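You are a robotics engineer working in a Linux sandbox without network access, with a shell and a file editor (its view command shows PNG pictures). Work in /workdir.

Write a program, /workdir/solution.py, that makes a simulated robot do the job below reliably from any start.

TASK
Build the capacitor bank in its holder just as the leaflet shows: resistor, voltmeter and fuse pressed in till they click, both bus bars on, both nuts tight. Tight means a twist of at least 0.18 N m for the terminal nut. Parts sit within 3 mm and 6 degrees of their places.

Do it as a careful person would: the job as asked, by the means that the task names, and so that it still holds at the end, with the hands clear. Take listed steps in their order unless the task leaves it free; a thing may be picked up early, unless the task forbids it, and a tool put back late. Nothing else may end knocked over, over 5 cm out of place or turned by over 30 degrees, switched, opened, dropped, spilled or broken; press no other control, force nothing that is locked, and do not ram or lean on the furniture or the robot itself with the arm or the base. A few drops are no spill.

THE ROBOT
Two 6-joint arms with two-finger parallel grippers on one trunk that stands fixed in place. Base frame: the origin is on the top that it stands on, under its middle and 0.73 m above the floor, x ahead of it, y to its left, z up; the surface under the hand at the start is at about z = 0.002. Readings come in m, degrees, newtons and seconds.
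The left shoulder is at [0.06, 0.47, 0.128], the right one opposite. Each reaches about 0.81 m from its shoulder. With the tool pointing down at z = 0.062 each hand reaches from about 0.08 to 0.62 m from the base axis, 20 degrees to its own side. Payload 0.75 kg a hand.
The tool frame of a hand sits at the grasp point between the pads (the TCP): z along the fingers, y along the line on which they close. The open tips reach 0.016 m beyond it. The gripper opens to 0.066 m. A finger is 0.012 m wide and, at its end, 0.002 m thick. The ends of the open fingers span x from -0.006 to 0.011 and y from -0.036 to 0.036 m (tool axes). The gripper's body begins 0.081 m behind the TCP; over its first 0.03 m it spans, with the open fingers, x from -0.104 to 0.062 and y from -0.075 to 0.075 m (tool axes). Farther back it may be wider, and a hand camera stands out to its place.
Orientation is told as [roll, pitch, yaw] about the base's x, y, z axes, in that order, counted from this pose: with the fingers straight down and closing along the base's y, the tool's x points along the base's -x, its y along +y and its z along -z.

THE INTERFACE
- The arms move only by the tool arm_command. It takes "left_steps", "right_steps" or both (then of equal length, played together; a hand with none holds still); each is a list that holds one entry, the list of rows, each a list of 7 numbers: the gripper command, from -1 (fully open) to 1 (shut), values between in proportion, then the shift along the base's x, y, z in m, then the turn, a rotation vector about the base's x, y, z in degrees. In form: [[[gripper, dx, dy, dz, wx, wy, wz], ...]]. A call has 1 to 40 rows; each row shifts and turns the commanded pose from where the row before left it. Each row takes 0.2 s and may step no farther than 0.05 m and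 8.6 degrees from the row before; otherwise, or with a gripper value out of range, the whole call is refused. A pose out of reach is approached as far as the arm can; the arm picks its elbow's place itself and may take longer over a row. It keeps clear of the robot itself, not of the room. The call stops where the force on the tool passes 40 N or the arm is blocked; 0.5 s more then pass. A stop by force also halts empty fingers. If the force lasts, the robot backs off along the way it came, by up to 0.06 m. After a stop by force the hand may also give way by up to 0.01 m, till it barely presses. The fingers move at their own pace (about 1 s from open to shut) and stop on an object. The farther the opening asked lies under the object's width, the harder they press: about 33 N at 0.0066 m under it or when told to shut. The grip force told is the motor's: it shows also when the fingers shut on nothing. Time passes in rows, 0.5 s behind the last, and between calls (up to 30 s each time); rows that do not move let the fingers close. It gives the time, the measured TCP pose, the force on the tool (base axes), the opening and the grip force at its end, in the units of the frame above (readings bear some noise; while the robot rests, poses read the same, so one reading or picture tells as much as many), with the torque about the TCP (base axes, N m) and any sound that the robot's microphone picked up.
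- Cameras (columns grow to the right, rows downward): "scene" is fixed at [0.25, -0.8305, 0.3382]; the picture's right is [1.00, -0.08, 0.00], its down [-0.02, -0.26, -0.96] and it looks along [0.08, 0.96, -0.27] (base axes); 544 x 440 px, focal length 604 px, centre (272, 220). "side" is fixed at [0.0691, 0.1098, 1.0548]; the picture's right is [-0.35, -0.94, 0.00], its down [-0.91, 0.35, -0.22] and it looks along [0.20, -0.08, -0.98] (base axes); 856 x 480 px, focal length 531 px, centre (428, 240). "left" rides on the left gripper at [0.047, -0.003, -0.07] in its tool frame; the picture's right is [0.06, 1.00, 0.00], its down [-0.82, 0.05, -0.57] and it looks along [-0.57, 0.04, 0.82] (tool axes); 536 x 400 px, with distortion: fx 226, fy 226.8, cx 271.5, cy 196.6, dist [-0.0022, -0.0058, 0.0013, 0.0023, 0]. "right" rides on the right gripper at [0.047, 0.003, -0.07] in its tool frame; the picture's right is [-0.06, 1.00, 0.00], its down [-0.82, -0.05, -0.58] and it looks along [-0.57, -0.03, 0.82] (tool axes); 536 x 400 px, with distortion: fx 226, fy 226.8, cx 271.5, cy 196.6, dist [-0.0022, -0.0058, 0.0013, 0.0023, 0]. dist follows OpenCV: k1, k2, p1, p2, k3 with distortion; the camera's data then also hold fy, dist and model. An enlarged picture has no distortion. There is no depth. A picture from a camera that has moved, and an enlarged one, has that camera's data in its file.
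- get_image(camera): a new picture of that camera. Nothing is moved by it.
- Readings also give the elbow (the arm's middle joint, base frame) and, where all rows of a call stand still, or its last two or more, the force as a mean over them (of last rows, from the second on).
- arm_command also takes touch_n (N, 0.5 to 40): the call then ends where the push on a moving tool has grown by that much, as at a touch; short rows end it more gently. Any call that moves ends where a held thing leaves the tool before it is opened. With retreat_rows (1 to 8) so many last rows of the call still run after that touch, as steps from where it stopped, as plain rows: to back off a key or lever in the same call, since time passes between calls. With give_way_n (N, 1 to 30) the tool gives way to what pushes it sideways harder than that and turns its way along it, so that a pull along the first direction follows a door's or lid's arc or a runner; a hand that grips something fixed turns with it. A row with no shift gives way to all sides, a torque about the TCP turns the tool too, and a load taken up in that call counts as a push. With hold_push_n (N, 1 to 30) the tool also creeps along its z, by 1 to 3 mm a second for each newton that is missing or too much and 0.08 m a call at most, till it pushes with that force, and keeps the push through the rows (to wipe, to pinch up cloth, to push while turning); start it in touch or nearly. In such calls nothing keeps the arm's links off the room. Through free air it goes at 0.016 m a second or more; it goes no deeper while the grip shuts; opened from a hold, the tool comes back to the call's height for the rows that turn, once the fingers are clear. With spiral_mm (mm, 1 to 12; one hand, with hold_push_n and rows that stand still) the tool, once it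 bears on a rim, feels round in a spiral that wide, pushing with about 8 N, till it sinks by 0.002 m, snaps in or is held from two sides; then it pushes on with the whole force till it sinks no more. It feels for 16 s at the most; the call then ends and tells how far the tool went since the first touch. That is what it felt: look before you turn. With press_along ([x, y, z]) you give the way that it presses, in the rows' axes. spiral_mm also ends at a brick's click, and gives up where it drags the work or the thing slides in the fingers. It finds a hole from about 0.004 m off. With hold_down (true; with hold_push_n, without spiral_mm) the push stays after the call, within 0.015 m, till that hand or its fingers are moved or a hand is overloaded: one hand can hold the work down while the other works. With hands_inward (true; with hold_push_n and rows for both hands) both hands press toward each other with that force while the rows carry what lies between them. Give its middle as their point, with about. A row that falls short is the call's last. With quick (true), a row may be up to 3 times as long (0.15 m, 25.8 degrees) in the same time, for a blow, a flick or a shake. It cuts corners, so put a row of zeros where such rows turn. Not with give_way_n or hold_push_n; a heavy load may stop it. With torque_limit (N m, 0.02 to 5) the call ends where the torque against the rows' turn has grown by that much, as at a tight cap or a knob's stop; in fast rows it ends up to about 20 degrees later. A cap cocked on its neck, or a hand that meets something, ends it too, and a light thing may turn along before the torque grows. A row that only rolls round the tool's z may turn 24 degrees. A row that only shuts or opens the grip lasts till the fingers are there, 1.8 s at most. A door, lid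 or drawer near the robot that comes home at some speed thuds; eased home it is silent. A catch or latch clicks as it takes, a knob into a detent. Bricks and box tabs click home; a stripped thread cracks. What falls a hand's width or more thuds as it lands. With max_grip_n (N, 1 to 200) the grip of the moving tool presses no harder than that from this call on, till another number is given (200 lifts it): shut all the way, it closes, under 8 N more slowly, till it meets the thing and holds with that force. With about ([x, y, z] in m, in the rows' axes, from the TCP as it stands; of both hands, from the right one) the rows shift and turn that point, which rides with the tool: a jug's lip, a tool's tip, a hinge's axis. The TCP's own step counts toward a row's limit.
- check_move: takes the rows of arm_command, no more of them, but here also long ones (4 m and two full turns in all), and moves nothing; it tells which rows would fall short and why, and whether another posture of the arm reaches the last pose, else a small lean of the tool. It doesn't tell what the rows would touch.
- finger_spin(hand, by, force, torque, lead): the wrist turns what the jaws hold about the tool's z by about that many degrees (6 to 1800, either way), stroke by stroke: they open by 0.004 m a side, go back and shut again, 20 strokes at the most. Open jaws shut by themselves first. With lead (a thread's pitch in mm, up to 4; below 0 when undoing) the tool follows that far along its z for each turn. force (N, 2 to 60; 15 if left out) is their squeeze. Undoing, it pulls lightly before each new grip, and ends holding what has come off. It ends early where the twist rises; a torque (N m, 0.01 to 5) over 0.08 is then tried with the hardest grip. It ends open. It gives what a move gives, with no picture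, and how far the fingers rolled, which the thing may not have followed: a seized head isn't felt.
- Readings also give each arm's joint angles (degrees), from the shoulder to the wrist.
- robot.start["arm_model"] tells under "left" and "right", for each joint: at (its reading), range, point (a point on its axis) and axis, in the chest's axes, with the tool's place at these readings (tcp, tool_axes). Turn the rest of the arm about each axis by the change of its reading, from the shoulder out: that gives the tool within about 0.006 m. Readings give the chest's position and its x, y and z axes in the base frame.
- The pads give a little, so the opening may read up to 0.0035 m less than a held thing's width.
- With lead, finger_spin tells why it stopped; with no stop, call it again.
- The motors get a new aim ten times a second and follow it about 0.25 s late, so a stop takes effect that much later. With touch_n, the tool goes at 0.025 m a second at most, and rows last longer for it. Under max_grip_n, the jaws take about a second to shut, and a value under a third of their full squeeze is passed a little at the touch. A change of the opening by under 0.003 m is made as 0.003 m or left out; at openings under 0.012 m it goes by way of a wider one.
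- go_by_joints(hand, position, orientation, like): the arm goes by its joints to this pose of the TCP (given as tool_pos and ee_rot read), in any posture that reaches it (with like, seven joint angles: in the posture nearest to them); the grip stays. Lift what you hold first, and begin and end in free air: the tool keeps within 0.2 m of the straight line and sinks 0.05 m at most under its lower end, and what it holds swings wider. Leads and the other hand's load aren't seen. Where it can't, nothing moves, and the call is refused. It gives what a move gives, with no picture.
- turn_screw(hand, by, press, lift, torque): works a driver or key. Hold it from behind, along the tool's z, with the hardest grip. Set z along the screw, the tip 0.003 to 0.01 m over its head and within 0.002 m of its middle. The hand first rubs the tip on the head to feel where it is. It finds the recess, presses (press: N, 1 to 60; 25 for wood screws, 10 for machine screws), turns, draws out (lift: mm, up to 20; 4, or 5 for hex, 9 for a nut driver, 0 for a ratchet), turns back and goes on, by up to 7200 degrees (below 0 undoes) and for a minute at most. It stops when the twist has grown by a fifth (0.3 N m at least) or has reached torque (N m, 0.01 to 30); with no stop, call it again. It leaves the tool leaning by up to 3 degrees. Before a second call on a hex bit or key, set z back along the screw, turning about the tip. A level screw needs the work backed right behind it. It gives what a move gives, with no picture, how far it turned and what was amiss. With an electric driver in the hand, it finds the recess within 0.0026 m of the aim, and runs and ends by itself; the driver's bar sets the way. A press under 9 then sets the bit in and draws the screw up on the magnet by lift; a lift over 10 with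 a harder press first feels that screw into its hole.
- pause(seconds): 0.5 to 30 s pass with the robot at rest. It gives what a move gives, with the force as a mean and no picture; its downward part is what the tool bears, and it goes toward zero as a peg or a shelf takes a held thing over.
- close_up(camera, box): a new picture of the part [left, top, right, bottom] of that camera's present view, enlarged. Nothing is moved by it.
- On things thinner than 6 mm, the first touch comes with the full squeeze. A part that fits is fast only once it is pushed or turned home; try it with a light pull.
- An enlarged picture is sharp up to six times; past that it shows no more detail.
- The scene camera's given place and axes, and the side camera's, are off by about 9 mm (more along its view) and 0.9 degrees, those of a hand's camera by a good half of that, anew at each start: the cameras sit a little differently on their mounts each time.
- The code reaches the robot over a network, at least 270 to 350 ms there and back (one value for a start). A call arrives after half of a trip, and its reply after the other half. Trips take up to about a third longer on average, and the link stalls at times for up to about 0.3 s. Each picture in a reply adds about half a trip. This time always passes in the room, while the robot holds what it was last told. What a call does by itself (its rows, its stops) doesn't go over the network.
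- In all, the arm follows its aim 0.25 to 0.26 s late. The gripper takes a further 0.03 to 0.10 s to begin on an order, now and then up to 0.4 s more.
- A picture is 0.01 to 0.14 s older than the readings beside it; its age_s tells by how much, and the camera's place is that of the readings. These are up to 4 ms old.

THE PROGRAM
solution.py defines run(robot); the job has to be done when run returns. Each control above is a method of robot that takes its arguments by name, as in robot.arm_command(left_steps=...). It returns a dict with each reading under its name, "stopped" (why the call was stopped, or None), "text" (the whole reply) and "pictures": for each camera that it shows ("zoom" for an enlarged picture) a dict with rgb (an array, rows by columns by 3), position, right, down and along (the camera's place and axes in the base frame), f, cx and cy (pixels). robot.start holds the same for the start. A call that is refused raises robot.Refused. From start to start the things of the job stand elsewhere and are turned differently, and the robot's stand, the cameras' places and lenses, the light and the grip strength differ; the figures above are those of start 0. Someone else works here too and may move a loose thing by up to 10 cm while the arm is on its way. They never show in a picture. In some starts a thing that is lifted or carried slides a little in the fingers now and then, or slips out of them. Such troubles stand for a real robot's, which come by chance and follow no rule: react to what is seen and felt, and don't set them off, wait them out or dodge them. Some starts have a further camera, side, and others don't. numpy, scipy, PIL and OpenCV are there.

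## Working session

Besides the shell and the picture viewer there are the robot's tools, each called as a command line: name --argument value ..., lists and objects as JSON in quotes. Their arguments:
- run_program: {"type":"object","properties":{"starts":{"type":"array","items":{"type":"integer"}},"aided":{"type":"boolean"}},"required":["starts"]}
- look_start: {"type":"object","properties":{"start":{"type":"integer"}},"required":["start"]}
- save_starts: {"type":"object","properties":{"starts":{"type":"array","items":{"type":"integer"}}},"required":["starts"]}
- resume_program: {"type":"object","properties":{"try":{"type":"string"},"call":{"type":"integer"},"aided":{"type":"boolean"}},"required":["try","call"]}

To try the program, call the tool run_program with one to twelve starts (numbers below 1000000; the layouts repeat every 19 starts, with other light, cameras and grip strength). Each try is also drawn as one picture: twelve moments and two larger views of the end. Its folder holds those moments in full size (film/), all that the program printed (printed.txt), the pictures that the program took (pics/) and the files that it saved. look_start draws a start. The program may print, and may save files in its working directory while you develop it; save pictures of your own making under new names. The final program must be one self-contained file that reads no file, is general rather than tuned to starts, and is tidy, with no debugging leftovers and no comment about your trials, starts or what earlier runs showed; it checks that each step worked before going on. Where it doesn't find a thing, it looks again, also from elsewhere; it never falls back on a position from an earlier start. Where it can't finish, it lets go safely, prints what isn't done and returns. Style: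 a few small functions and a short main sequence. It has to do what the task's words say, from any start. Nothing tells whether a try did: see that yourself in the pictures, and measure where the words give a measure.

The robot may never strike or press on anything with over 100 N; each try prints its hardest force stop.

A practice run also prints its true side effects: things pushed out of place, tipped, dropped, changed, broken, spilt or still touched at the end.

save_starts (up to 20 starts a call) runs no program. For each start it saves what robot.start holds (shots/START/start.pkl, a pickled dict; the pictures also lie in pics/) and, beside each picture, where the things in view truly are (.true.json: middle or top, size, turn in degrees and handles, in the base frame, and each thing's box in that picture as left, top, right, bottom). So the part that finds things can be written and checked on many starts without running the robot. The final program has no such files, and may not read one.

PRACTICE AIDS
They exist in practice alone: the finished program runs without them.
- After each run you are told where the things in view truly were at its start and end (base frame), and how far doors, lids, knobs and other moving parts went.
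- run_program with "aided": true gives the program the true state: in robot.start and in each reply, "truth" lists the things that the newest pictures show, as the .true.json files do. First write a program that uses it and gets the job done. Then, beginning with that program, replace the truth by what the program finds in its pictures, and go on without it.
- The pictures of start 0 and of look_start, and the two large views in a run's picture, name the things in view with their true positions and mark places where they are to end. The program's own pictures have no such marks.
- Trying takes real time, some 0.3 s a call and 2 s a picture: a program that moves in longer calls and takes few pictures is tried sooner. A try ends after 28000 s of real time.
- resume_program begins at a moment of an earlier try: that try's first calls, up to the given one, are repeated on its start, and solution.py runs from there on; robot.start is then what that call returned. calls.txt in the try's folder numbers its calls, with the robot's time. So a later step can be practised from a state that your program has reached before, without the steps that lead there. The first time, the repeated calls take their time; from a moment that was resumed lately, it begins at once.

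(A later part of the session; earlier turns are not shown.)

```bash
cd /workdir && cat src/s8_finder.py src/s9_handling.py
```

```text
# ---------------------------------------------------------------- finding the parts

ON_TABLE = [4 * MM] * 3 + [2.5 * DEG] * 3


def evidence(colours, paint):
    """How much each colour looks like this paint."""
    if paint == "black":
        return -colours[..., 2] - 0.5 * norm(colours[..., :2])
    a, b = PAINT_FEATURES[paint][:2] / norm(PAINT_FEATURES[paint][:2])
    return colours[..., :2] @ (a, b) - 1.5 * np.abs(colours[..., :2] @ (-b, a))


def uncovered(view, scene):
    """Which pixels show none of the known things, the holder's plate and rings apart."""
    mask = np.ones(view.rgb.shape[:2], np.uint8)
    for shape, T in scene:
        for paint, corners, _ in shape.solids:
            if paint not in ("plate", "wall", "rim"):
                cv2.fillConvexPoly(mask, cv2.convexHull(view.project(carry(T, corners)).astype(np.int32)), 0)
    return cv2.erode(mask, np.ones((5, 5), np.uint8))


def spots(view, kind, scene, allowed, most):
    """Where on the table patches of the part's paint and size stand out: (point, yaws to try)."""
    step = 2 * MM
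    colours, seen, places = from_above(view, kind.level, step)
    seen *= cv2.remap(uncovered(view, scene), view.project(places).astype(np.float32), None, cv2.INTER_NEAREST)
    length, width = kind.size[:2] / step
    like = np.where(seen > 0, evidence(colours, kind.paint), -1).astype(np.float32)
    like = cv2.morphologyEx(like, cv2.MORPH_CLOSE, np.ones((int(0.8 * width) | 1,) * 2, np.uint8))
    like = cv2.morphologyEx(like + 2 - 2 * seen, cv2.MORPH_TOPHAT, np.ones((int(width + 16) | 1,) * 2, np.uint8))
    like = 0.15 * np.tanh(like / 0.15) * seen
    best, turns = np.zeros_like(like), np.zeros_like(like)
    cells = np.stack(np.meshgrid(*[np.arange(-int(length / 2) - 4, int(length / 2) + 5)] * 2, 0, indexing="ij"), -1)
    for yaw in range(0, 180, 3) if kind.is_long else [0]:
        x, y, _ = np.abs(np.moveaxis(carry(spin("z", -yaw), cells[:, :, 0]), -1, 0))
        core = (x < length / 2) & (y < width / 2) if kind.is_long else np.hypot(x, y) < (length + width) / 4
        flank = cv2.dilate(core.astype(np.uint8), np.ones((7, 7), np.uint8)) > core
        match = cv2.filter2D(like, -1, core / core.sum() - 0.5 * flank / flank.sum(), borderType=cv2.BORDER_CONSTANT)
        best, turns = np.maximum(best, match), np.where(match > best, yaw, turns)
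    steep = view.camera[2, 3] > 0.7 * norm(places[..., :2] - view.camera[:2, 3])
    best *= allowed(places) & steep
    for _ in range(most):
        cell = np.unravel_index(best.argmax(), best.shape)
        if best[cell] > 0.02:
            yield places[cell], turns[cell] + np.array([0, 180]) if kind.is_long else np.array(ROUND)
        best[norm(places - places[cell]) < 0.012 + kind.size[0] / 2] = 0


def likest(view, kind, guesses, scene, reach):
    """Of these poses, each shifted by up to reach (m), the one that explains the colours best, and its correlation."""
    corners = [view.project(carry(T, kind.shape.corners)) for T in guesses]
    middle = carry(guesses[0], kind.middle)
    per_mm = view.f * MM / carry(inv(view.camera), middle)[2]
    cell = max(1, per_mm * (1.5 if kind.is_long or kind.name == "can" else 0.7))
    low = np.min(corners, (0, 1)) - 7 * per_mm
    mask = np.zeros((((np.max(corners, (0, 1)) + 7 * per_mm - low) / cell).astype(int) + 1)[::-1], np.uint8)
    cv2.fillConvexPoly(mask, cv2.convexHull(((np.vstack(corners) - low) / cell).astype(np.int32)), 1)
    mask = cv2.dilate(mask, np.ones((int(10 * per_mm / cell) | 1,) * 2, np.uint8))
    pixels = np.argwhere(mask)[:, ::-1] * cell + low
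    inside = view.inside(pixels)
    free = uncovered(view, scene)[tuple(pixels[inside].astype(int).T[::-1])] > 0
    if free.sum() < 0.5 * len(pixels):
        return guesses[0], 0.0
    pixels = pixels[inside][free]
    steps = np.arange(-round(reach / MM * per_mm / cell), round(reach / MM * per_mm / cell) + 1) * cell
    shifts = np.array(list(itertools.product(steps, steps)))
    seen = view.sample(pixels + shifts[:, None])
    paints = np.array([view.cast(pixels, [(kind.shape, T)])[0] for T in guesses])
    drawn = np.tile(np.median(seen[len(shifts) // 2][(paints == "").mean(0) > 0.5], 0), paints.shape + (1,))
    for paint in {solid[0] for solid in kind.shape.solids}:
        drawn[paints == paint] = PAINT_FEATURES[paint]
    seen, drawn = ((a - a.mean(1, keepdims=True)).reshape(len(a), -1) for a in (seen, drawn))
    match = (drawn @ seen.T) / (norm(drawn)[:, None] * norm(seen) + 1e-9)
    guess, shift = np.unravel_index(match.argmax(), match.shape)
    moved = view.on_level(view.project(middle) + shifts[shift], middle[2])[0]
    return pose(moved - middle) @ guesses[guess], match.max()


def resting(kind, point, yaws, rests):
    """The poses of a part that rests on the table with its middle over this point."""
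    poses = np.array([spin("z", yaw) @ rest for rest in rests
                      for yaw in (yaws[:1] if kind.any_yaw and abs(rest[2, 2]) > 0.9 else yaws)])
    poses[:, :3, 3] += np.c_[point[:2] - carry(poses, kind.middle)[:, :2], np.full(len(poses), MM)]
    return poses


def recognise(view, kind, point, yaws, scene):
    """The pose of a part of this kind near the point, its correlation and the found share of its outline."""
    T, match = likest(view, kind, resting(kind, point, yaws, kind.rests), scene, 0.005 + 0.2 * min(kind.size[0], 0.05))
    T, share, _ = fit([view], kind.shape, T, ON_TABLE, 0.004, scene)
    return T, match, share


def viewpoint(bench, kind, T):
    """An arm and its joint angles for a clear, slanting look at a part; long parts are seen from their side."""
    middle, tilts = carry(T, kind.middle), np.array([-35, -20, 0, 35])
    backs = np.array([pose((-0.015, 0, -0.125 / np.cos(tilt * DEG))) for tilt in tilts])
    tools = (pose(middle) @ spin("z", ROUND)[:, None] @ spin("y", tilts) @ DOWN @ backs).reshape(-1, 4, 4)
    eyes = carry(tools, bench.arms[0].mount[:3, 3])
    sights = (eyes - middle) / norm(eyes - middle)[:, None]
    cost = np.abs(np.arccos(sights[:, 2]) - 0.35)
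    if kind.is_long or kind.name == "resistor":
        cost = 5 * (0.45 - np.abs(np.cross(sights, T[:3, 0])[:, 2])).clip(0) - np.abs(tools[:, :3, 1] @ T[:3, 0])
    obstacles = bench.obstacles()
    cost += 2 * np.exp(-clearance(middle + sights[:, None] * np.arange(0.02, 0.12, 0.01)[:, None], obstacles) / 0.01)
    cost += 10 * np.exp(-clearance(carry(tools, hand_points(FULL_OPENING)), obstacles) / 0.008)
    cost += sum(np.exp(-norm(eyes - eye) / 0.04) for eye in bench.failed_looks)
    options = []
    for arm in bench.arms:
        joints = joints_for(arm.shoulder, tools)
        effort = np.abs(joints - arm.joints).max(1) / 300 + 0.3 * is_parked(arm)
        options += zip(np.where(arm.margins(joints).min(1) > 0, cost + effort, np.inf), [arm] * len(tools), joints)
    return min(options, key=lambda option: option[0])


def examine(bench, kind, T):
    """Take a close look at what may be a part, and note it if it is one."""
    cost, arm, joints = viewpoint(bench, kind, T)
    if cost > 8:
        return
    travel(bench, arm, joints, hand_points(arm.open_to(FULL_OPENING)))
    middle, scene = carry(T, kind.middle), bench.scene() + [arm.fingers()]
    view = arm.view(None if kind.is_long else middle + lattice(*[[side * (0.012 + kind.size.max() / 2)] * 3 for side in (-1, 1)], 1))
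    near = spots(view, kind, scene, lambda p: norm(p - middle) < 0.13, 1) if kind.is_long else [(middle, np.array(ROUND))]
    for point, yaws in near:
        T, _, _ = recognise(view, kind, point, yaws, scene)
        T, match = likest(view, kind, T @ kind.lookalikes, scene, 0.001)
        T, share, _ = fit([view], kind.shape, T, ON_TABLE, 0.003, scene)
        if share > 0.65 and match > 0.45:
            return bench.parts.append(Part(kind, T))
    bench.failed_looks.append(view.camera[:3, 3])


def glimpses(bench, arm, joints, wide):
    """What looks like the missing parts in a picture from there: (score, kind, pose)."""
    def allowed(places):
        x, y = places[..., 0], places[..., 1] - bench.holder[1, 3]
        return (x > 0.03) & (x < np.where(np.abs(y) < 0.11, LEAFLET_FOOT, 0.6)) & (wide | (y > -0.37) & (y < 0.45))

    travel(bench, arm, joints, hand_points(arm.open_to(FULL_OPENING)))
    view, scene, found = arm.view(), bench.scene() + [arm.fingers()], []
    for kind in bench.missing():
        for point, yaws in spots(view, kind, scene, allowed, 2 + len(kind.places)):
            T, match, share = recognise(view, kind, point, yaws, scene)
            found.append((match + share, kind, T))
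    return found


def searches(bench):
    """Rounds of looks: first around the place where a part was lost, then over the whole table in several ways."""
    def over(x, y, roll=0):
        arm = bench.arms[int(y < 0)]
        return arm, arm.reachable(flat(x, y, 0.27, roll) @ DOWN)

    if bench.lost is not None:
        arm = bench.arms[int(bench.lost[1] < 0)]
        yield [(arm, aimed(arm, bench.lost * (1, 1, 0), 0.27, 0, 0, roll)) for roll in (-45, 45)]
    for rows in (((0.11, 0.2), (0.28, 0.2), (0.44, 0.18)), ((0.44, 0.3), (0.36, 0.06), (0.2, 0.08), (0.22, 0.36))):
        yield [over(x, side * y) for side in (1, -1) for x, y in rows[::side]]
    yield [over(x, side * y, -side * 90) for side in (1, -1) for x in (0.18, 0.4) for y in (0.04, 0.2, 0.38)]


def find_parts(bench):
    """Look till every part is known, or every way of looking has been tried."""
    for count, looks in enumerate(searches(bench)):
        if not bench.missing():
            break
        found = [glimpse for arm, joints in looks for glimpse in glimpses(bench, arm, joints, count != 0 or bench.lost is not None)]
        tried = []
        for score, kind, T in sorted(found, key=lambda f: (f[0] < 1.25, -f[1].size.max(), -f[0])):
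            middle = carry(T, kind.middle)
            known = [distances(middle, (p.pose @ pose(p.kind.middle), p.kind.size / 2, False)) < 0.003 for p in bench.parts]
            known += [other is kind and norm(middle - point) < 0.015 for other, point in tried]
            if score > 0.9 and kind in bench.missing() and not any(known):
                examine(bench, kind, T)
                tried.append((kind, middle))
    bench.lost = None


# ---------------------------------------------------------------- picking up, carrying and setting down

TRAVEL_HEIGHT = 0.105
IN_HAND = [3 * MM] * 3 + [4 * DEG] * 3
TIPS = PAD_TIP + lattice((-0.004, -0.01, 0), (0.004, 0.01, 0), 0.02)


class Lost(Trouble):
    """The part is not where it should be."""


def aloft(arm, tool, points):
    """Joint angles over this pose at which all these points of the tool are at the height for travel."""
    for _ in range(2):
        tool = raised(tool, max(TRAVEL_HEIGHT - carry(tool, points)[:, 2].min(), 0))
        joints = arm.reachable(tool)
        tool = tool_at(arm.shoulder, joints)
    return joints


def travel(bench, arm, end, points, without=None):
    """Go up, then over to these joint angles on the first way that keeps these points of the tool clear."""
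    def room(way):
        joints = np.vstack([np.linspace(a, b, 12) for a, b in zip(way, way[1:])])
        return clearance(carry(tool_at(arm.shoulder, joints), points), obstacles, most=0.015).min()

    park(bench.arms[arm is bench.arms[0]])
    start, obstacles = aloft(arm, arm.tool, points), bench.obstacles(without)
    higher = [arm.reachable(raised(tool_at(arm.shoulder, joints), 0.04)) for joints in (start, end)]
    ways = [[start, end], [start, *higher, end]]
    for x, y in ((0.28, 0.15), (0.24, 0.25), (0.3, 0.05)):
        turning = arm.reachable(pose((x, y * np.sign(arm.shoulder[1]), 0.18)) @ DOWN)
        ways.append([start, np.r_[turning[:5], start[5] + turning[0] - start[0]].clip(*arm.limits),
                     np.r_[turning[:5], end[5] + turning[0] - end[0]].clip(*arm.limits), end])
    if not arm.follow(max(ways, key=room), pace=0.03):
        raise Trouble("the hand met something on its way")


def come_down(arm, target, points, height):
    """Go to this height over the target, ending with a sinking elbow and the shoulder at rest."""
    arm.follow([arm.reachable(raised(target, height + 0.018)), arm.poised(target, points, height + 0.007),
                arm.poised(target, points, height)], rest=1, pace=0.012)
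    arm.relax(slice(2))


def close_in(arm, target, points, height, within):
    """Sink in short steps to this height over the target, till the points are lined up with it."""
    for _ in range(9):
        beside, over = arm.miss(target, points)
        if over < height + 1.5 * MM and beside < within:
            break
        arm.trim(raised(target, min(over, max(height, over - 0.004))), points)


def push(arm, target, points, effort, step):
    """Sink toward the target and past it till it clicks, or the hand has fallen short by the effort (m) in all."""
    clicks, short = arm.clicks, 0
    for _ in range(20):
        short = max(short + arm.trim(raised(target, max(arm.miss(target, points)[1] - step, -0.012)), points), 0)
        if short > effort or arm.clicks > clicks or arm.reply["stopped"]:
            break
    arm.relax()
    return arm.clicks > clicks


def look_at(arm, bench, part, reach=0.006):
    """Fit a part anew from where the hand is; returns whether it was seen."""
    view, scene = arm.view(carry(part.pose, part.kind.bounds * 1.2)), bench.scene(part) + [arm.fingers()]
    T, share, _ = fit([view], part.kind.shape, part.pose, ON_TABLE, reach, scene, levelled(part.pose))
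    if share > 0.45:
        part.pose = T
    return share > 0.45


def grip(move):
    move.arm.set_opening(0)
    if abs(move.arm.opening + 0.001 - move.width) > 0.004:
        raise Lost(f"the fingers missed the {move.part.kind.name}")


def pick(bench, move):
    """Look at the part twice on the way down, take it and lift it."""
    arm, part, expected = move.arm, move.part, move.part.middle
    hand = hand_points(arm.open_to(approach_opening(move.width)))
    travel(bench, arm, aloft(arm, part.pose @ move.grasp @ pose((0, 0, -0.07)), hand), hand, part)
    if not look_at(arm, bench, part, 0.01):
        raise Lost(f"the {part.kind.name} is not where it was")
    if norm(part.middle - expected) > 0.008:
        raise Trouble(f"the {part.kind.name} has moved")
    arm.follow([arm.reachable(part.pose @ move.grasp @ pose((0, 0, -0.045)))])
    if not look_at(arm, bench, part):
        raise Lost(f"the {part.kind.name} is not where it was")
    target = part.pose @ move.grasp
    come_down(arm, target, TIPS, 0.007)
    close_in(arm, target, TIPS, 0, 1.3 * MM)
    grip(move)
    part.held = inv(arm.tool) @ part.pose
    arm.follow([arm.reachable(raised(arm.tool, 0.025))], pace=0.01)
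    check_hold(move)


def is_holding(move):
    return move.part.held is not None and move.arm.opening > move.width - 0.008


def check_hold(move):
    """See how the part lies in the fingers now."""
    arm, part = move.arm, move.part
    if not is_holding(move):
        raise Lost(f"the {part.kind.name} slipped out of the fingers")
    view, fits = arm.view(carry(arm.tool @ part.held, part.kind.bounds * 1.2)), []
    for slide, pitch in itertools.product((0, 0.007), (0, 12, -12)):
        guess = arm.tool @ pose((0, 0, slide)) @ spin("y", pitch) @ part.held
        fits.append(fit([view], part.kind.shape, guess, IN_HAND, 0.005, [arm.fingers()]))
        if fits[0][1] > 0.7:
            break
    T, share, _ = max(fits, key=lambda found: found[1] + 0.08 * (found is fits[0]))
    if share < 0.4:
        raise Trouble(f"the {part.kind.name} is not seen in the hand")
    part.held = inv(arm.tool) @ T


def carry_to(bench, move, goal):
    arm, part = move.arm, move.part
    points = np.vstack([hand_points(arm.opening), carry(part.held, part.kind.bounds)])
    travel(bench, arm, aloft(arm, goal @ inv(part.held), points), points, part)


def let_go(move):
    """Open and draw back."""
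    arm, part = move.arm, move.part
    if part.held is not None:
        part.pose, part.held = arm.tool @ part.held, None
    arm.set_opening(min(move.width + 0.01, FULL_OPENING))
    arm.follow([arm.reachable(arm.tool @ pose((0, 0, -0.045)))], pace=0.012)


def set_down(move, goal):
    arm, part = move.arm, move.part
    target, points = goal @ inv(part.held), carry(part.held, part.kind.bounds)
    come_down(arm, target, points, 0.012)
    close_in(arm, target, points, 0.004, 0.004)
    push(arm, target, points, 0.006, 0.0035)
    let_go(move)
```

```bash
cd /workdir && cat src/sa_assembly.py; cat dev/build.py dev/harness.py dev/truthpose.py dev/t_full.py dev/core.py dev/ed.py dev/fits.py
```

```text
# ---------------------------------------------------------------- fitting the parts into the holder

CLICKING = ("resistor", "voltmeter", "fuse")
NUDGES = np.array([(0, 0, 0), (0, 0, 0), (1.5, 0, 0), (-1.5, 0, 0), (0, 1.5, 0), (0, -1.5, 0)]) * MM
STROKE = 155
TWIST_SOUGHT, TWIST_ENOUGH = 0.29, 0.24


def line_up(bench, move):
    """Hover over the place and look at the part and the holder; returns where the place is seen."""
    arm, part = move.arm, move.part
    come_down(arm, move.goal @ inv(part.held), carry(part.held, part.kind.foot), part.kind.entry + 0.015)
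    check_hold(move)
    slid = twist(part.held @ move.grasp)
    if norm(slid[3:]) > (4 if part.kind.name == "nut" else 20) * DEG:
        raise Trouble(f"the {part.kind.name} has turned in the fingers")
    view = arm.view(carry(move.goal, lattice((-0.07, -0.07, 0), (0.07, 0.07, 0), 1)))
    scene = bench.scene(part)[1:] + [arm.fingers(), (part.kind.shape, arm.tool @ part.held)]
    holder, share, _ = fit([view], HOLDER, bench.holder, [2 * MM] * 3 + [0.5 * DEG] * 3, 0.003, scene)
    return holder @ inv(bench.holder) @ move.goal if share > 0.5 else move.goal


def insert(bench, move):
    """Bring the held part into its place, a little to one side or the other if it catches; returns that place."""
    arm, part, kind = move.arm, move.part, move.part.kind
    for nudge in NUDGES:
        goal = line_up(bench, move)
        target, points = pose(nudge) @ goal @ inv(part.held), carry(part.held, kind.foot)
        close_in(arm, target, points, kind.entry + 0.002, 0.8 * MM)
        clicked = push(arm, target, points, 0.032 if kind.name in CLICKING else 0.007, 0.005)
        sunk = arm.miss(target, points)[1] < (0.0078 if kind.name == "nut" else 0.004)
        if clicked if kind.name in CLICKING else sunk:
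            return goal
    raise Trouble(f"the {kind.name} does not go into its place")


def grip_again(move, goal):
    """Let the nut go, roll the hand back and take the nut anew."""
    arm = move.arm
    arm.relax()
    arm.set_opening(move.width + 0.01)
    arm.roll(-STROKE, 22)
    yaw = heading((inv(goal) @ arm.tool @ inv(move.grasp))[:, 0])
    close_in(arm, goal @ spin("z", yaw) @ move.grasp, TIPS, 0.001, 2 * MM)
    grip(move)


def wring(arm):
    """Turn on by degrees till the twist is reached or the fingers begin to slip; returns the greatest twist."""
    start, twists = arm.tool[:2, 3], [0]
    while len(twists) < 10 and twists[-1] < TWIST_SOUGHT and norm(arm.tool[:2, 3] - start) < 2 * MM:
        arm.roll(arm.joints[5] + 4, 2, rest=3)
        twists.append(arm.reply[arm.name + "_moment"][2])
    return max(twists)


def screw_on(move, goal):
    """Run the nut down its stud, stroke by stroke, till it has borne the twist in two grips."""
    arm, proofs = move.arm, 0
    move.part.pose, move.part.held = goal, None
    seated = False
    for _ in range(16):
        if seated:
            twist_borne = wring(arm)
            proofs, seated = proofs + (twist_borne > TWIST_ENOUGH), twist_borne > 0.12
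            if proofs == 2:
                return arm.relax()
        else:
            arm.roll(STROKE, 10, torque_limit=0.12)
            seated = bool(arm.reply["stopped"])
        grip_again(move, goal)
    raise Trouble("the nut does not get tight")


def make_move(bench, move):
    """Take the part to its place or to a stop on the way, and see that it stays there."""
    part = move.part
    pick(bench, move)
    carry_to(bench, move, move.goal)
    check_hold(move)
    if move.place is None:
        set_down(move, move.goal)
        if not look_at(move.arm, bench, part):
            raise Lost(f"the {part.kind.name} did not stay where it was put")
        return
    goal = insert(bench, move)
    if part.kind.name == "nut":
        screw_on(move, goal)
    let_go(move)
    if look_at(move.arm, bench, part) and np.abs(carry(inv(goal) @ part.pose, part.kind.foot)[:, 2]).max() > 0.006:
        raise Trouble(f"the {part.kind.name} does not sit in its place")
    part.pose, part.place = move.goal, move.place


def free_hand(bench, move):
    """After a trouble, put back what is still held, and open the fingers."""
    if is_holding(move):
        try:
            carry_to(bench, move, move.part.pose)
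        except Trouble:
            pass
    if is_holding(move):
        set_down(move, move.part.pose)
    elif move.arm.grip > 0.99:
        dropped = move.part.held is not None
        let_go(move)
        return dropped


def install(bench, kind):
    """Fill one place of this kind, trying anew after each trouble."""
    for _ in range(14):
        if bench.lost is not None or not bench.loose(kind):
            find_parts(bench)
        move = min((plan(bench, part) for part in bench.loose(kind)), key=lambda m: m.cost, default=None)
        if move is None or move.cost == np.inf:
            raise Trouble(f"no {kind.name} is found within reach")
        try:
            make_move(bench, move)
        except (Trouble, move.arm.robot.Refused) as trouble:
            print("trying again:", trouble)
            if free_hand(bench, move) or isinstance(trouble, Lost):
                bench.forget(move.part)
        if move.part.place is not None:
            return
    raise Trouble(f"the {kind.name} could not be fitted")


def run(robot):
    arms = [Arm(robot, name) for name in ("left", "right")]
    to_do = [kind for kind in KINDS.values() for _ in kind.places]
    try:
        for arm in arms:
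            park(arm)
        bench = Bench(arms, calibrate(arms))
        while to_do:
            install(bench, to_do[0])
            to_do.pop(0)
        print("The capacitor bank is built.")
    except (Trouble, robot.Refused) as trouble:
        print(f"Stopped, as {trouble}. Not fitted:", ", ".join(kind.name for kind in to_do))
    for arm in arms:
        park(arm)
import glob,sys
s=''.join(open(f).read() for f in sorted(glob.glob('/workdir/src/s*_*.py')))
for f in sys.argv[1:]: s+='\n\n'+open('/workdir/dev/'+f).read()
open('/workdir/solution.py','w').write(s); compile(s,'s','exec'); print(len(s.splitlines()),'lines')
import pickle,time,glob,os,re,sys,traceback
np.set_printoptions(precision=1,suppress=True,linewidth=200)
LOG=open('log.txt','w',buffering=1)
def log(*a): print(f'[{SPY.n:3d} {SPY.t:6.1f}]',*a,file=LOG)
def six(T): t=twist(T); return np.r_[t[:3]*1000,t[3:]/DEG]
class Spy:
    def __init__(s): s.n=0; s.t=0; s.truth=[]; s.pic=0; s.known={}
    def bind(s,robot): s.robot=robot; s.start=robot.start; s.Refused=robot.Refused; s.t=robot.start['t']; s.truth=robot.start.get('truth',[]); s.watch(); return s
    def watch(s):
        for t in s.truth:
            if 'centre' in t and t['name'] not in('leaflet',):
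                old=s.known.setdefault(t['name'],[]); c=np.array(t['centre']); key=(c,t['yaw'],t.get('tilt'))
                if not any(norm(o[0]-c)<.0025 and abs(wrapped(o[1]-t['yaw']))<6 for o in old):
                    old.append(key)
                    if s.t>105 and c[2]<.06 and not QUIET[0]: log('      TRUTH',t['name'],c*1000,t['yaw'],t.get('tilt'))
    def __getattr__(s,name):
        def call(**k):
            r=getattr(s.robot,name)(**k); s.n+=1; s.t=r.get('t',s.t); s.last=r
            if r.get('truth'): s.truth=r['truth']; s.watch()
            extra=[l for l in r['text'].splitlines() if not re.match(r'\s*(t:|(left|right)_(tool_pos|ee_rot|contact_force|moment|grip_width|finger_force|joint angles|elbow|mean force)|chest|truth|.*joints allow a turn)',l)]
            if name not in('close_up','get_image') and (r.get('stopped') or name!='arm_command' or len(extra)>0 or re.search('click|thud|sound|crack|heard',r['text'])): log('   *',name,r.get('stopped'),' / '.join(extra)[:600])
            return r
        return call
SPY=Spy()
def draw_fit(view,shape,T,others):
    img=view.rgb.copy(); e=outline(view,shape,T,list(others))
    if len(e[0]):
        off,st,px,n=find_edges(view,T,e,3)
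        for p,s,o in zip(px,st,off): cv2.circle(img,tuple(p.round().astype(int).tolist()),1,(0,255,0) if s>0.5 and abs(o)<1.5 else (255,0,255),-1)
    return img
_fit=fit
QUIET=[True]
def fit(views,shape,T,spread,reach,others=(),prior=None):
    out=_fit(views,shape,T,spread,reach,others,prior)
    if not QUIET[0] and sys._getframe(1).f_code.co_name!='recognise':
        name=next((k for k,v in SHAPES.items() if v is shape),'holder'); who=sys._getframe(1).f_code.co_name
        SPY.pic+=1; os.makedirs('fits',exist_ok=True); f=f'fits/{SPY.n:03d}_{name[:5].replace(' ','_')}'
        cv2.imwrite(f+'.jpg',draw_fit(views[0],shape,out[0],others)[:,:,::-1])
        v=views[0]; pickle.dump(dict(f=v.f,c=v.centre,cam=v.camera,name=name,T=T,out=out[0],spread=spread,reach=reach,who=who,png=cv2.imencode('.png',v.rgb)[1],others=[(next((k for k,q in SHAPES.items() if q is sh),'holder' if sh is HOLDER else round(2000*sh.solids[0][1][:,1].__abs__().min()+1.5,1)),P) for sh,P in others]),open(f+'.pkl','wb'))
        log(f'  fit {who} {name} share {out[1]:.2f} moved',six(inv(T)@out[0]),'at',out[0][:3,3]*1000)
    return out
_trim=Arm.trim
def trim(self,target,points):
    r=_trim(self,target,points); g=(carry(self.tool,points)-carry(target,points))*1000
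    lag=(carry(tool_at(self.shoulder,self.aim),points)-carry(tool_at(self.shoulder,self.read),points)).mean(0)*1000
    log('    trim miss',g.mean(0),f'max {norm(g[:,:2]).max():.1f} rot',six(self.tool@inv(target))[3:],'z',round(carry(self.tool,points)[:,2].min()*1000,1),'lag',lag,'F',np.array(self.reply[self.name+'_contact_force']),f'short {r*1000:.1f}'); return r
Arm.trim=trim
_so=Arm.set_opening
def set_opening(self,o):
    T=self.tool; _so(self,o); log(f'    opening {o*1000:.0f} -> {self.opening*1000:.1f} force',self.reply[self.name+'_finger_force'],'tool moved',six(inv(T)@self.tool))
Arm.set_opening=set_opening
def checkpoint(label,arms,bench,**more):
    st=dict(arms=[{k:v for k,v in a.__dict__.items() if k not in('robot','reply')} for a in arms],holder=bench.holder,parts=[(p.kind.name,{k:v for k,v in p.__dict__.items() if k!='kind'}) for p in bench.parts],n=SPY.n,more=more,lost=bench.lost)
    os.makedirs('ckpt',exist_ok=True); pickle.dump(st,open(f'ckpt/{SPY.n}.pkl','wb')); log('CHECKPOINT',label,'call',SPY.n)
def restore(robot):
    if robot.start['t']<5: return None
    path=open('/workdir/dev/resume.txt').read().split()[0]; st=pickle.load(open(path,'rb')); arms=[]
    for d in st['arms']:
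        a=Arm.__new__(Arm); a.__dict__.update(d); a.__dict__.setdefault('clicks',0); a.robot=robot; a.reply=robot.start; arms.append(a)
    b=Bench(arms,st['holder'])
    for name,d in st['parts']:
        p=Part(KINDS[name],None); p.__dict__.update(d); b.parts.append(p)
    b.lost=st.get('lost')
    SPY.n=st['n']; return arms,b,st['more']
def lean(T): return round(np.degrees(np.arccos(min(1,-T[2,2])))*(1 if T[2,0]<0 else -1))
def describe(m): return f'{m.part.kind.name} cost {m.cost:.1f} {m.arm.name} lean {lean(m.part.pose@m.grasp)}>{lean(m.goal@m.grasp)} width {m.width*1000:.0f} from {m.part.middle*1000} to {m.goal[:3,3]*1000} place {m.place}'
def true_of(part):
    ts=[truth_part(t) for t in SPY.truth if NAMES.get(t['name'])==part.kind.name]
    if ts:
        t=min(ts,key=lambda t:norm(t.middle-part.middle)); return t.middle*1000,[(x['yaw'],x['tilt']) for x in SPY.truth if 'centre' in x and norm(np.array(x['centre'])-t.middle)<1e-4]
_ex=examine
def examine(bench,kind,T):
    n=len(bench.parts); _ex(bench,kind,T); ok=len(bench.parts)>n
    log('EXAMINE',kind.name,carry(T,kind.middle)*1000,'->',*((bench.parts[-1].middle*1000,round(heading(bench.parts[-1].pose[:,2 if kind.name=='fuse' else 0])),bench.parts[-1].pose[2,:3],true_of(bench.parts[-1])) if ok else ['NO']))
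_lk=likest
def likest(*a):
    r=_lk(*a)
    if sys._getframe(1).f_code.co_name!='recognise': log(f'  likest {r[1]:.2f}')
    return r
_gl=glimpses
def glimpses(*a):
    r=_gl(*a); log('GLIMPSES',' '.join(f'{k.name[:3]}:{s:.2f}({T[0,3]:.2f},{T[1,3]:.2f})' for s,k,T in r if s>.9)); return r
NAMES={'can capacitor':'can','red bus bar':'red bar','black bus bar':'black bar','terminal nut':'nut','voltmeter':'voltmeter','bleed resistor':'resistor','fuse cartridge':'fuse'}
def truth_part(t):
    kind=KINDS[NAMES[t['name']]]; yaw=t['yaw']; R=np.eye(4)
    if 'bar' in kind.name: yaw+=180
    if t.get('tilt',0)>60:
        R=spin('x',90)
        if kind.name=='fuse': yaw+=90
    T=spin('z',yaw)@R
    T[:3,3]=np.array(t['centre'])-carry(T,kind.middle)
    return Part(kind,T)
_mm=make_move
def make_move(bench,m):
    checkpoint(m.part.kind.name,bench.arms,bench); log('MOVE',describe(m))
    try: _mm(bench,m)
    except Exception as e:
        log('TROUBLE',repr(e),'hand',m.arm.tool[:3,3]*1000,'opening',m.arm.opening,'truth',true_of(m.part)); raise
    log('RESULT',six(inv(m.goal)@m.part.pose),true_of(m.part),'goal',carry(m.goal,m.part.kind.middle)*1000)
_fp=find_parts
def find_parts(bench):
    QUIET[0]=False; checkpoint('find',bench.arms,bench); _fp(bench); log('MISSING',[k.name for k in bench.missing()])
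_ch=check_hold
def check_hold(m):
    _ch(m); log('held',six(m.part.held@m.grasp),m.arm.opening)
_pu=push
def push(arm,target,points,*a):
    r=_pu(arm,target,points,*a); log('  pushed',r,np.array(arm.miss(target,points))*1000); return r
_ro=Arm.roll
def roll(self,*a,**k):
    _ro(self,*a,**k); log('    roll',a,self.tool[:3,3]*1000,'j6 %.1f'%self.joints[5],'M',self.reply[self.name+'_moment'][2],self.opening,[(t['centre'][2],t['yaw']) for t in SPY.truth if t['name']=='terminal nut' and norm(np.array(t['centre'])-self.tool[:3,3])<.04])
Arm.roll=roll
_run=run
def run(robot):
    global calibrate,Bench,Arm,install
    robot=SPY.bind(robot); st=restore(robot); t0=time.process_time()
    try:
        if not st: return _run(robot)
        arms,bench,more=st; QUIET[0]=False
        try:
            for kind in KINDS.values():
                while bench.free_places(kind): install(bench,kind)
        except Trouble as e: print('GAVE UP',e)
        for a in arms: park(a)
    finally:
        import resource; log('END cpu',round(time.process_time()-t0),'rss',resource.getrusage(0).ru_maxrss//1000)
import glob,json,pickle,os,sys
def _src(pats):
    for p in pats:
        for f in sorted(glob.glob('/workdir/src/'+p)):
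            exec(compile(open(f).read(),f,'exec'),globals())
_src(os.environ.get('SRC','s*_*.py').split())
np.set_printoptions(precision=2,suppress=True,linewidth=170)
def campose(p):
    T=np.eye(4); T[:3,:3]=Rotation.from_matrix(np.array([p['right'],p['down'],p['along']]).T).as_matrix(); T[:3,3]=p['position']; return T
def loadpic(path):
    if path.endswith('.png'): path=path[:-4]
    p={k:(np.array(v) if isinstance(v,list) else v) for k,v in json.load(open(path+'.json')).items()}
    p['rgb']=cv2.imread(path+'.png')[:,:,::-1].copy()
    return undist(p)
def undist(p):
    if 'dist' in p:
        p=dict(p)
        K=np.array([[p['f'],0,p['cx']],[0,p['fy'],p['cy']],[0,0,1]]); K2=K.copy(); K2[1,1]=p['f']
        p['rgb']=cv2.undistort(p['rgb'],K,np.array(p.pop('dist')),None,K2)
    return p
def loadview(path):
    p=loadpic(path); return View(p,campose(p))
def draw(view,shape,T,others=(),img=None,k=2,reach=3):
    if img is None: img=cv2.resize(view.rgb,None,fx=k,fy=k,interpolation=cv2.INTER_CUBIC)
    e=outline(view,shape,T,list(others))
    if len(e[0]):
        off,st,px,n=find_edges(view,T,e,reach)
        for p,s,o in zip(px,st,off):
            cv2.circle(img,tuple(((p+0.5)*k-0.5).round().astype(int)),1,(0,255,0) if s>0.5 and abs(o)<1.5 else (255,0,255),-1 if k>1 else 1)
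    return img
def save(name,rgb): cv2.imwrite('/workdir/pics/'+name,np.ascontiguousarray(rgb[:,:,::-1]))
def grid(ims,cols,name='a.png',w=None):
    if w: ims=[cv2.resize(i,(w,int(w*i.shape[0]/i.shape[1])),interpolation=cv2.INTER_AREA) for i in ims]
    H=max(i.shape[0] for i in ims); W=max(i.shape[1] for i in ims)
    ims=[np.pad(i,((0,H-i.shape[0]),(0,W-i.shape[1]),(0,0))) for i in ims]
    while len(ims)%cols: ims.append(ims[0]*0)
    save(name,np.vstack([np.hstack(ims[k:k+cols]) for k in range(0,len(ims),cols)]))
def show6(T): t=twist(T); return np.r_[t[:3]*1000,t[3:]/DEG]
def loadckpt(path):
    st=pickle.load(open(path,'rb')); arms=[]
    for d in st['arms']:
        a=Arm.__new__(Arm); a.__dict__.update(d); arms.append(a)
    b=Bench(arms,st['holder'])
    for name,d in st['parts']:
        p=Part(KINDS[name],None); p.__dict__.update(d); b.parts.append(p)
    return b
def sub(f,a,b,n=1):
    f='/workdir/'+f; s=open(f).read(); assert a in s,(f,a); open(f,'w').write(s.replace(a,b) if n==0 else s.replace(a,b,n))
def between(f,a,b,new):
    f='/workdir/'+f; s=open(f).read(); i=s.index(a); j=s.index(b,i) if b else len(s); open(f,'w').write(s[:i]+new+s[j:])
import os
os.environ.setdefault('SRC','s[0-9]_*.py')
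from core import *
def loadfit(f):
    d=pickle.load(open(f,'rb')); rgb=cv2.imdecode(d['png'],1)
    d['view']=View(dict(rgb=rgb,f=d['f'],cx=d['c'][0],cy=d['c'][1]),d['cam']); d['file']=f
    d['others']=[((HOLDER if k=='holder' else SHAPES[k]) if isinstance(k,str) else finger_shape(k,1.5),P) for k,P in d['others']]
    return d
```

```bash
cd /workdir && ls runs | tail -30; for d in runs/024_start*; do echo "== $d"; cat $d/printed.txt | cut -c1-220 | head -40; done
```

```text
013_start31
013_start34
013_start35
013_start4
013_start44
014_start0
015_start0
015_start2
016_start0
017_start0
017_start2
017_start7
018_start0
018_start2
019_start0
020_start0
021_start0
021_start13
022_start0
023_start0
024_start100
024_start101
024_start102
024_start103
024_start104
024_start105
024_start106
024_start107
024_start108
024_start109
== runs/024_start100
The capacitor bank is built.
== runs/024_start101
trying again: the fuse did not stay where it was put
trying again: the black bar is not where it was
trying again: the black bar is not where it was
trying again: the black bar is not where it was
trying again: the black bar is not where it was
trying again: the black bar is not where it was
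trying again: the black bar is not where it was
trying again: the black bar is not where it was
trying again: the black bar is not where it was
trying again: the black bar is not where it was
trying again: the black bar is not where it was
trying again: the black bar is not where it was
trying again: the black bar is not where it was
trying again: the black bar is not where it was
Stopped, as the black bar could not be fitted. Not fitted: black bar, red bar, nut, nut
== runs/024_start102
trying again: the black bar does not sit in its place
trying again: the black bar slipped out of the fingers
Stopped, as no black bar is found within reach. Not fitted: black bar, red bar, nut, nut
== runs/024_start103
trying again: the resistor is not where it was
trying again: the fuse did not stay where it was put
trying again: the hand met something on its way
Stopped, as no can is found within reach. Not fitted: can, black bar, red bar, nut, nut
== runs/024_start104
trying again: the fingers missed the fuse
trying again: the fingers missed the fuse
trying again: the fingers missed the fuse
trying again: the fingers missed the fuse
trying again: the fingers missed the fuse
trying again: the fingers missed the fuse
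trying again: the fingers missed the fuse
trying again: the fingers missed the fuse
trying again: the fingers missed the fuse
trying again: the black bar does not sit in its place
trying again: the nut slipped out of the fingers
trying again: the nut has turned in the fingers
trying again: the nut has turned in the fingers
trying again: the nut has turned in the fingers
trying again: the nut does not go into its place
trying again: the nut is not seen in the hand
trying again: the nut has turned in the fingers
trying again: the nut has turned in the fingers
trying again: the nut has turned in the fingers
trying again: the nut is not seen in the hand
trying again: the nut is not seen in the hand
trying again: the nut has turned in the fingers
trying again: the nut is not seen in the hand
Stopped, as the nut could not be fitted. Not fitted: nut, nut
== runs/024_start105
trying again: the can is not where it was
trying again: the red bar does not sit in its place
trying again: the red bar does not go into its place
trying again: the red bar does not sit in its place
The capacitor bank is built.
== runs/024_start106
trying again: the fuse did not stay where it was put
trying again: the fuse did not stay where it was put
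trying again: the fuse is not where it was
trying again: the fuse is not seen in the hand
trying again: the fuse is not seen in the hand
trying again: the fuse is not seen in the hand
trying again: the fuse is not seen in the hand
trying again: the fuse is not seen in the hand
trying again: the fuse is not seen in the hand
trying again: the fuse is not seen in the hand
trying again: the fuse is not seen in the hand
trying again: the fuse is not seen in the hand
trying again: the fuse is not seen in the hand
trying again: the fuse is not seen in the hand
Stopped, as the fuse could not be fitted. Not fitted: fuse, can, can, can, can, black bar, red bar, nut, nut
== runs/024_start107
trying again: the can is not where it was
trying again: the nut does not get tight
trying again: the hand met something on its way
Stopped, as no nut is found within reach. Not fitted: nut
== runs/024_start108
trying again: the resistor is not where it was
trying again: the red bar does not sit in its place
trying again: the red bar does not sit in its place
The capacitor bank is built.
== runs/024_start109
trying again: the resistor is not where it was
trying again: the fuse is not where it was
trying again: the fuse is not where it was
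trying again: the fuse is not where it was
trying again: the fuse is not where it was
trying again: the fuse is not where it was
trying again: the fuse is not where it was
trying again: the fuse is not where it was
trying again: the fuse is not where it was
trying again: the fuse is not where it was
trying again: the fuse is not where it was
trying again: the fuse is not where it was
trying again: the fuse is not where it was
trying again: the fuse is not where it was
trying again: the fuse is not where it was
Stopped, as the fuse could not be fitted. Not fitted: fuse, can, can, can, can, black bar, red bar, nut, nut
```

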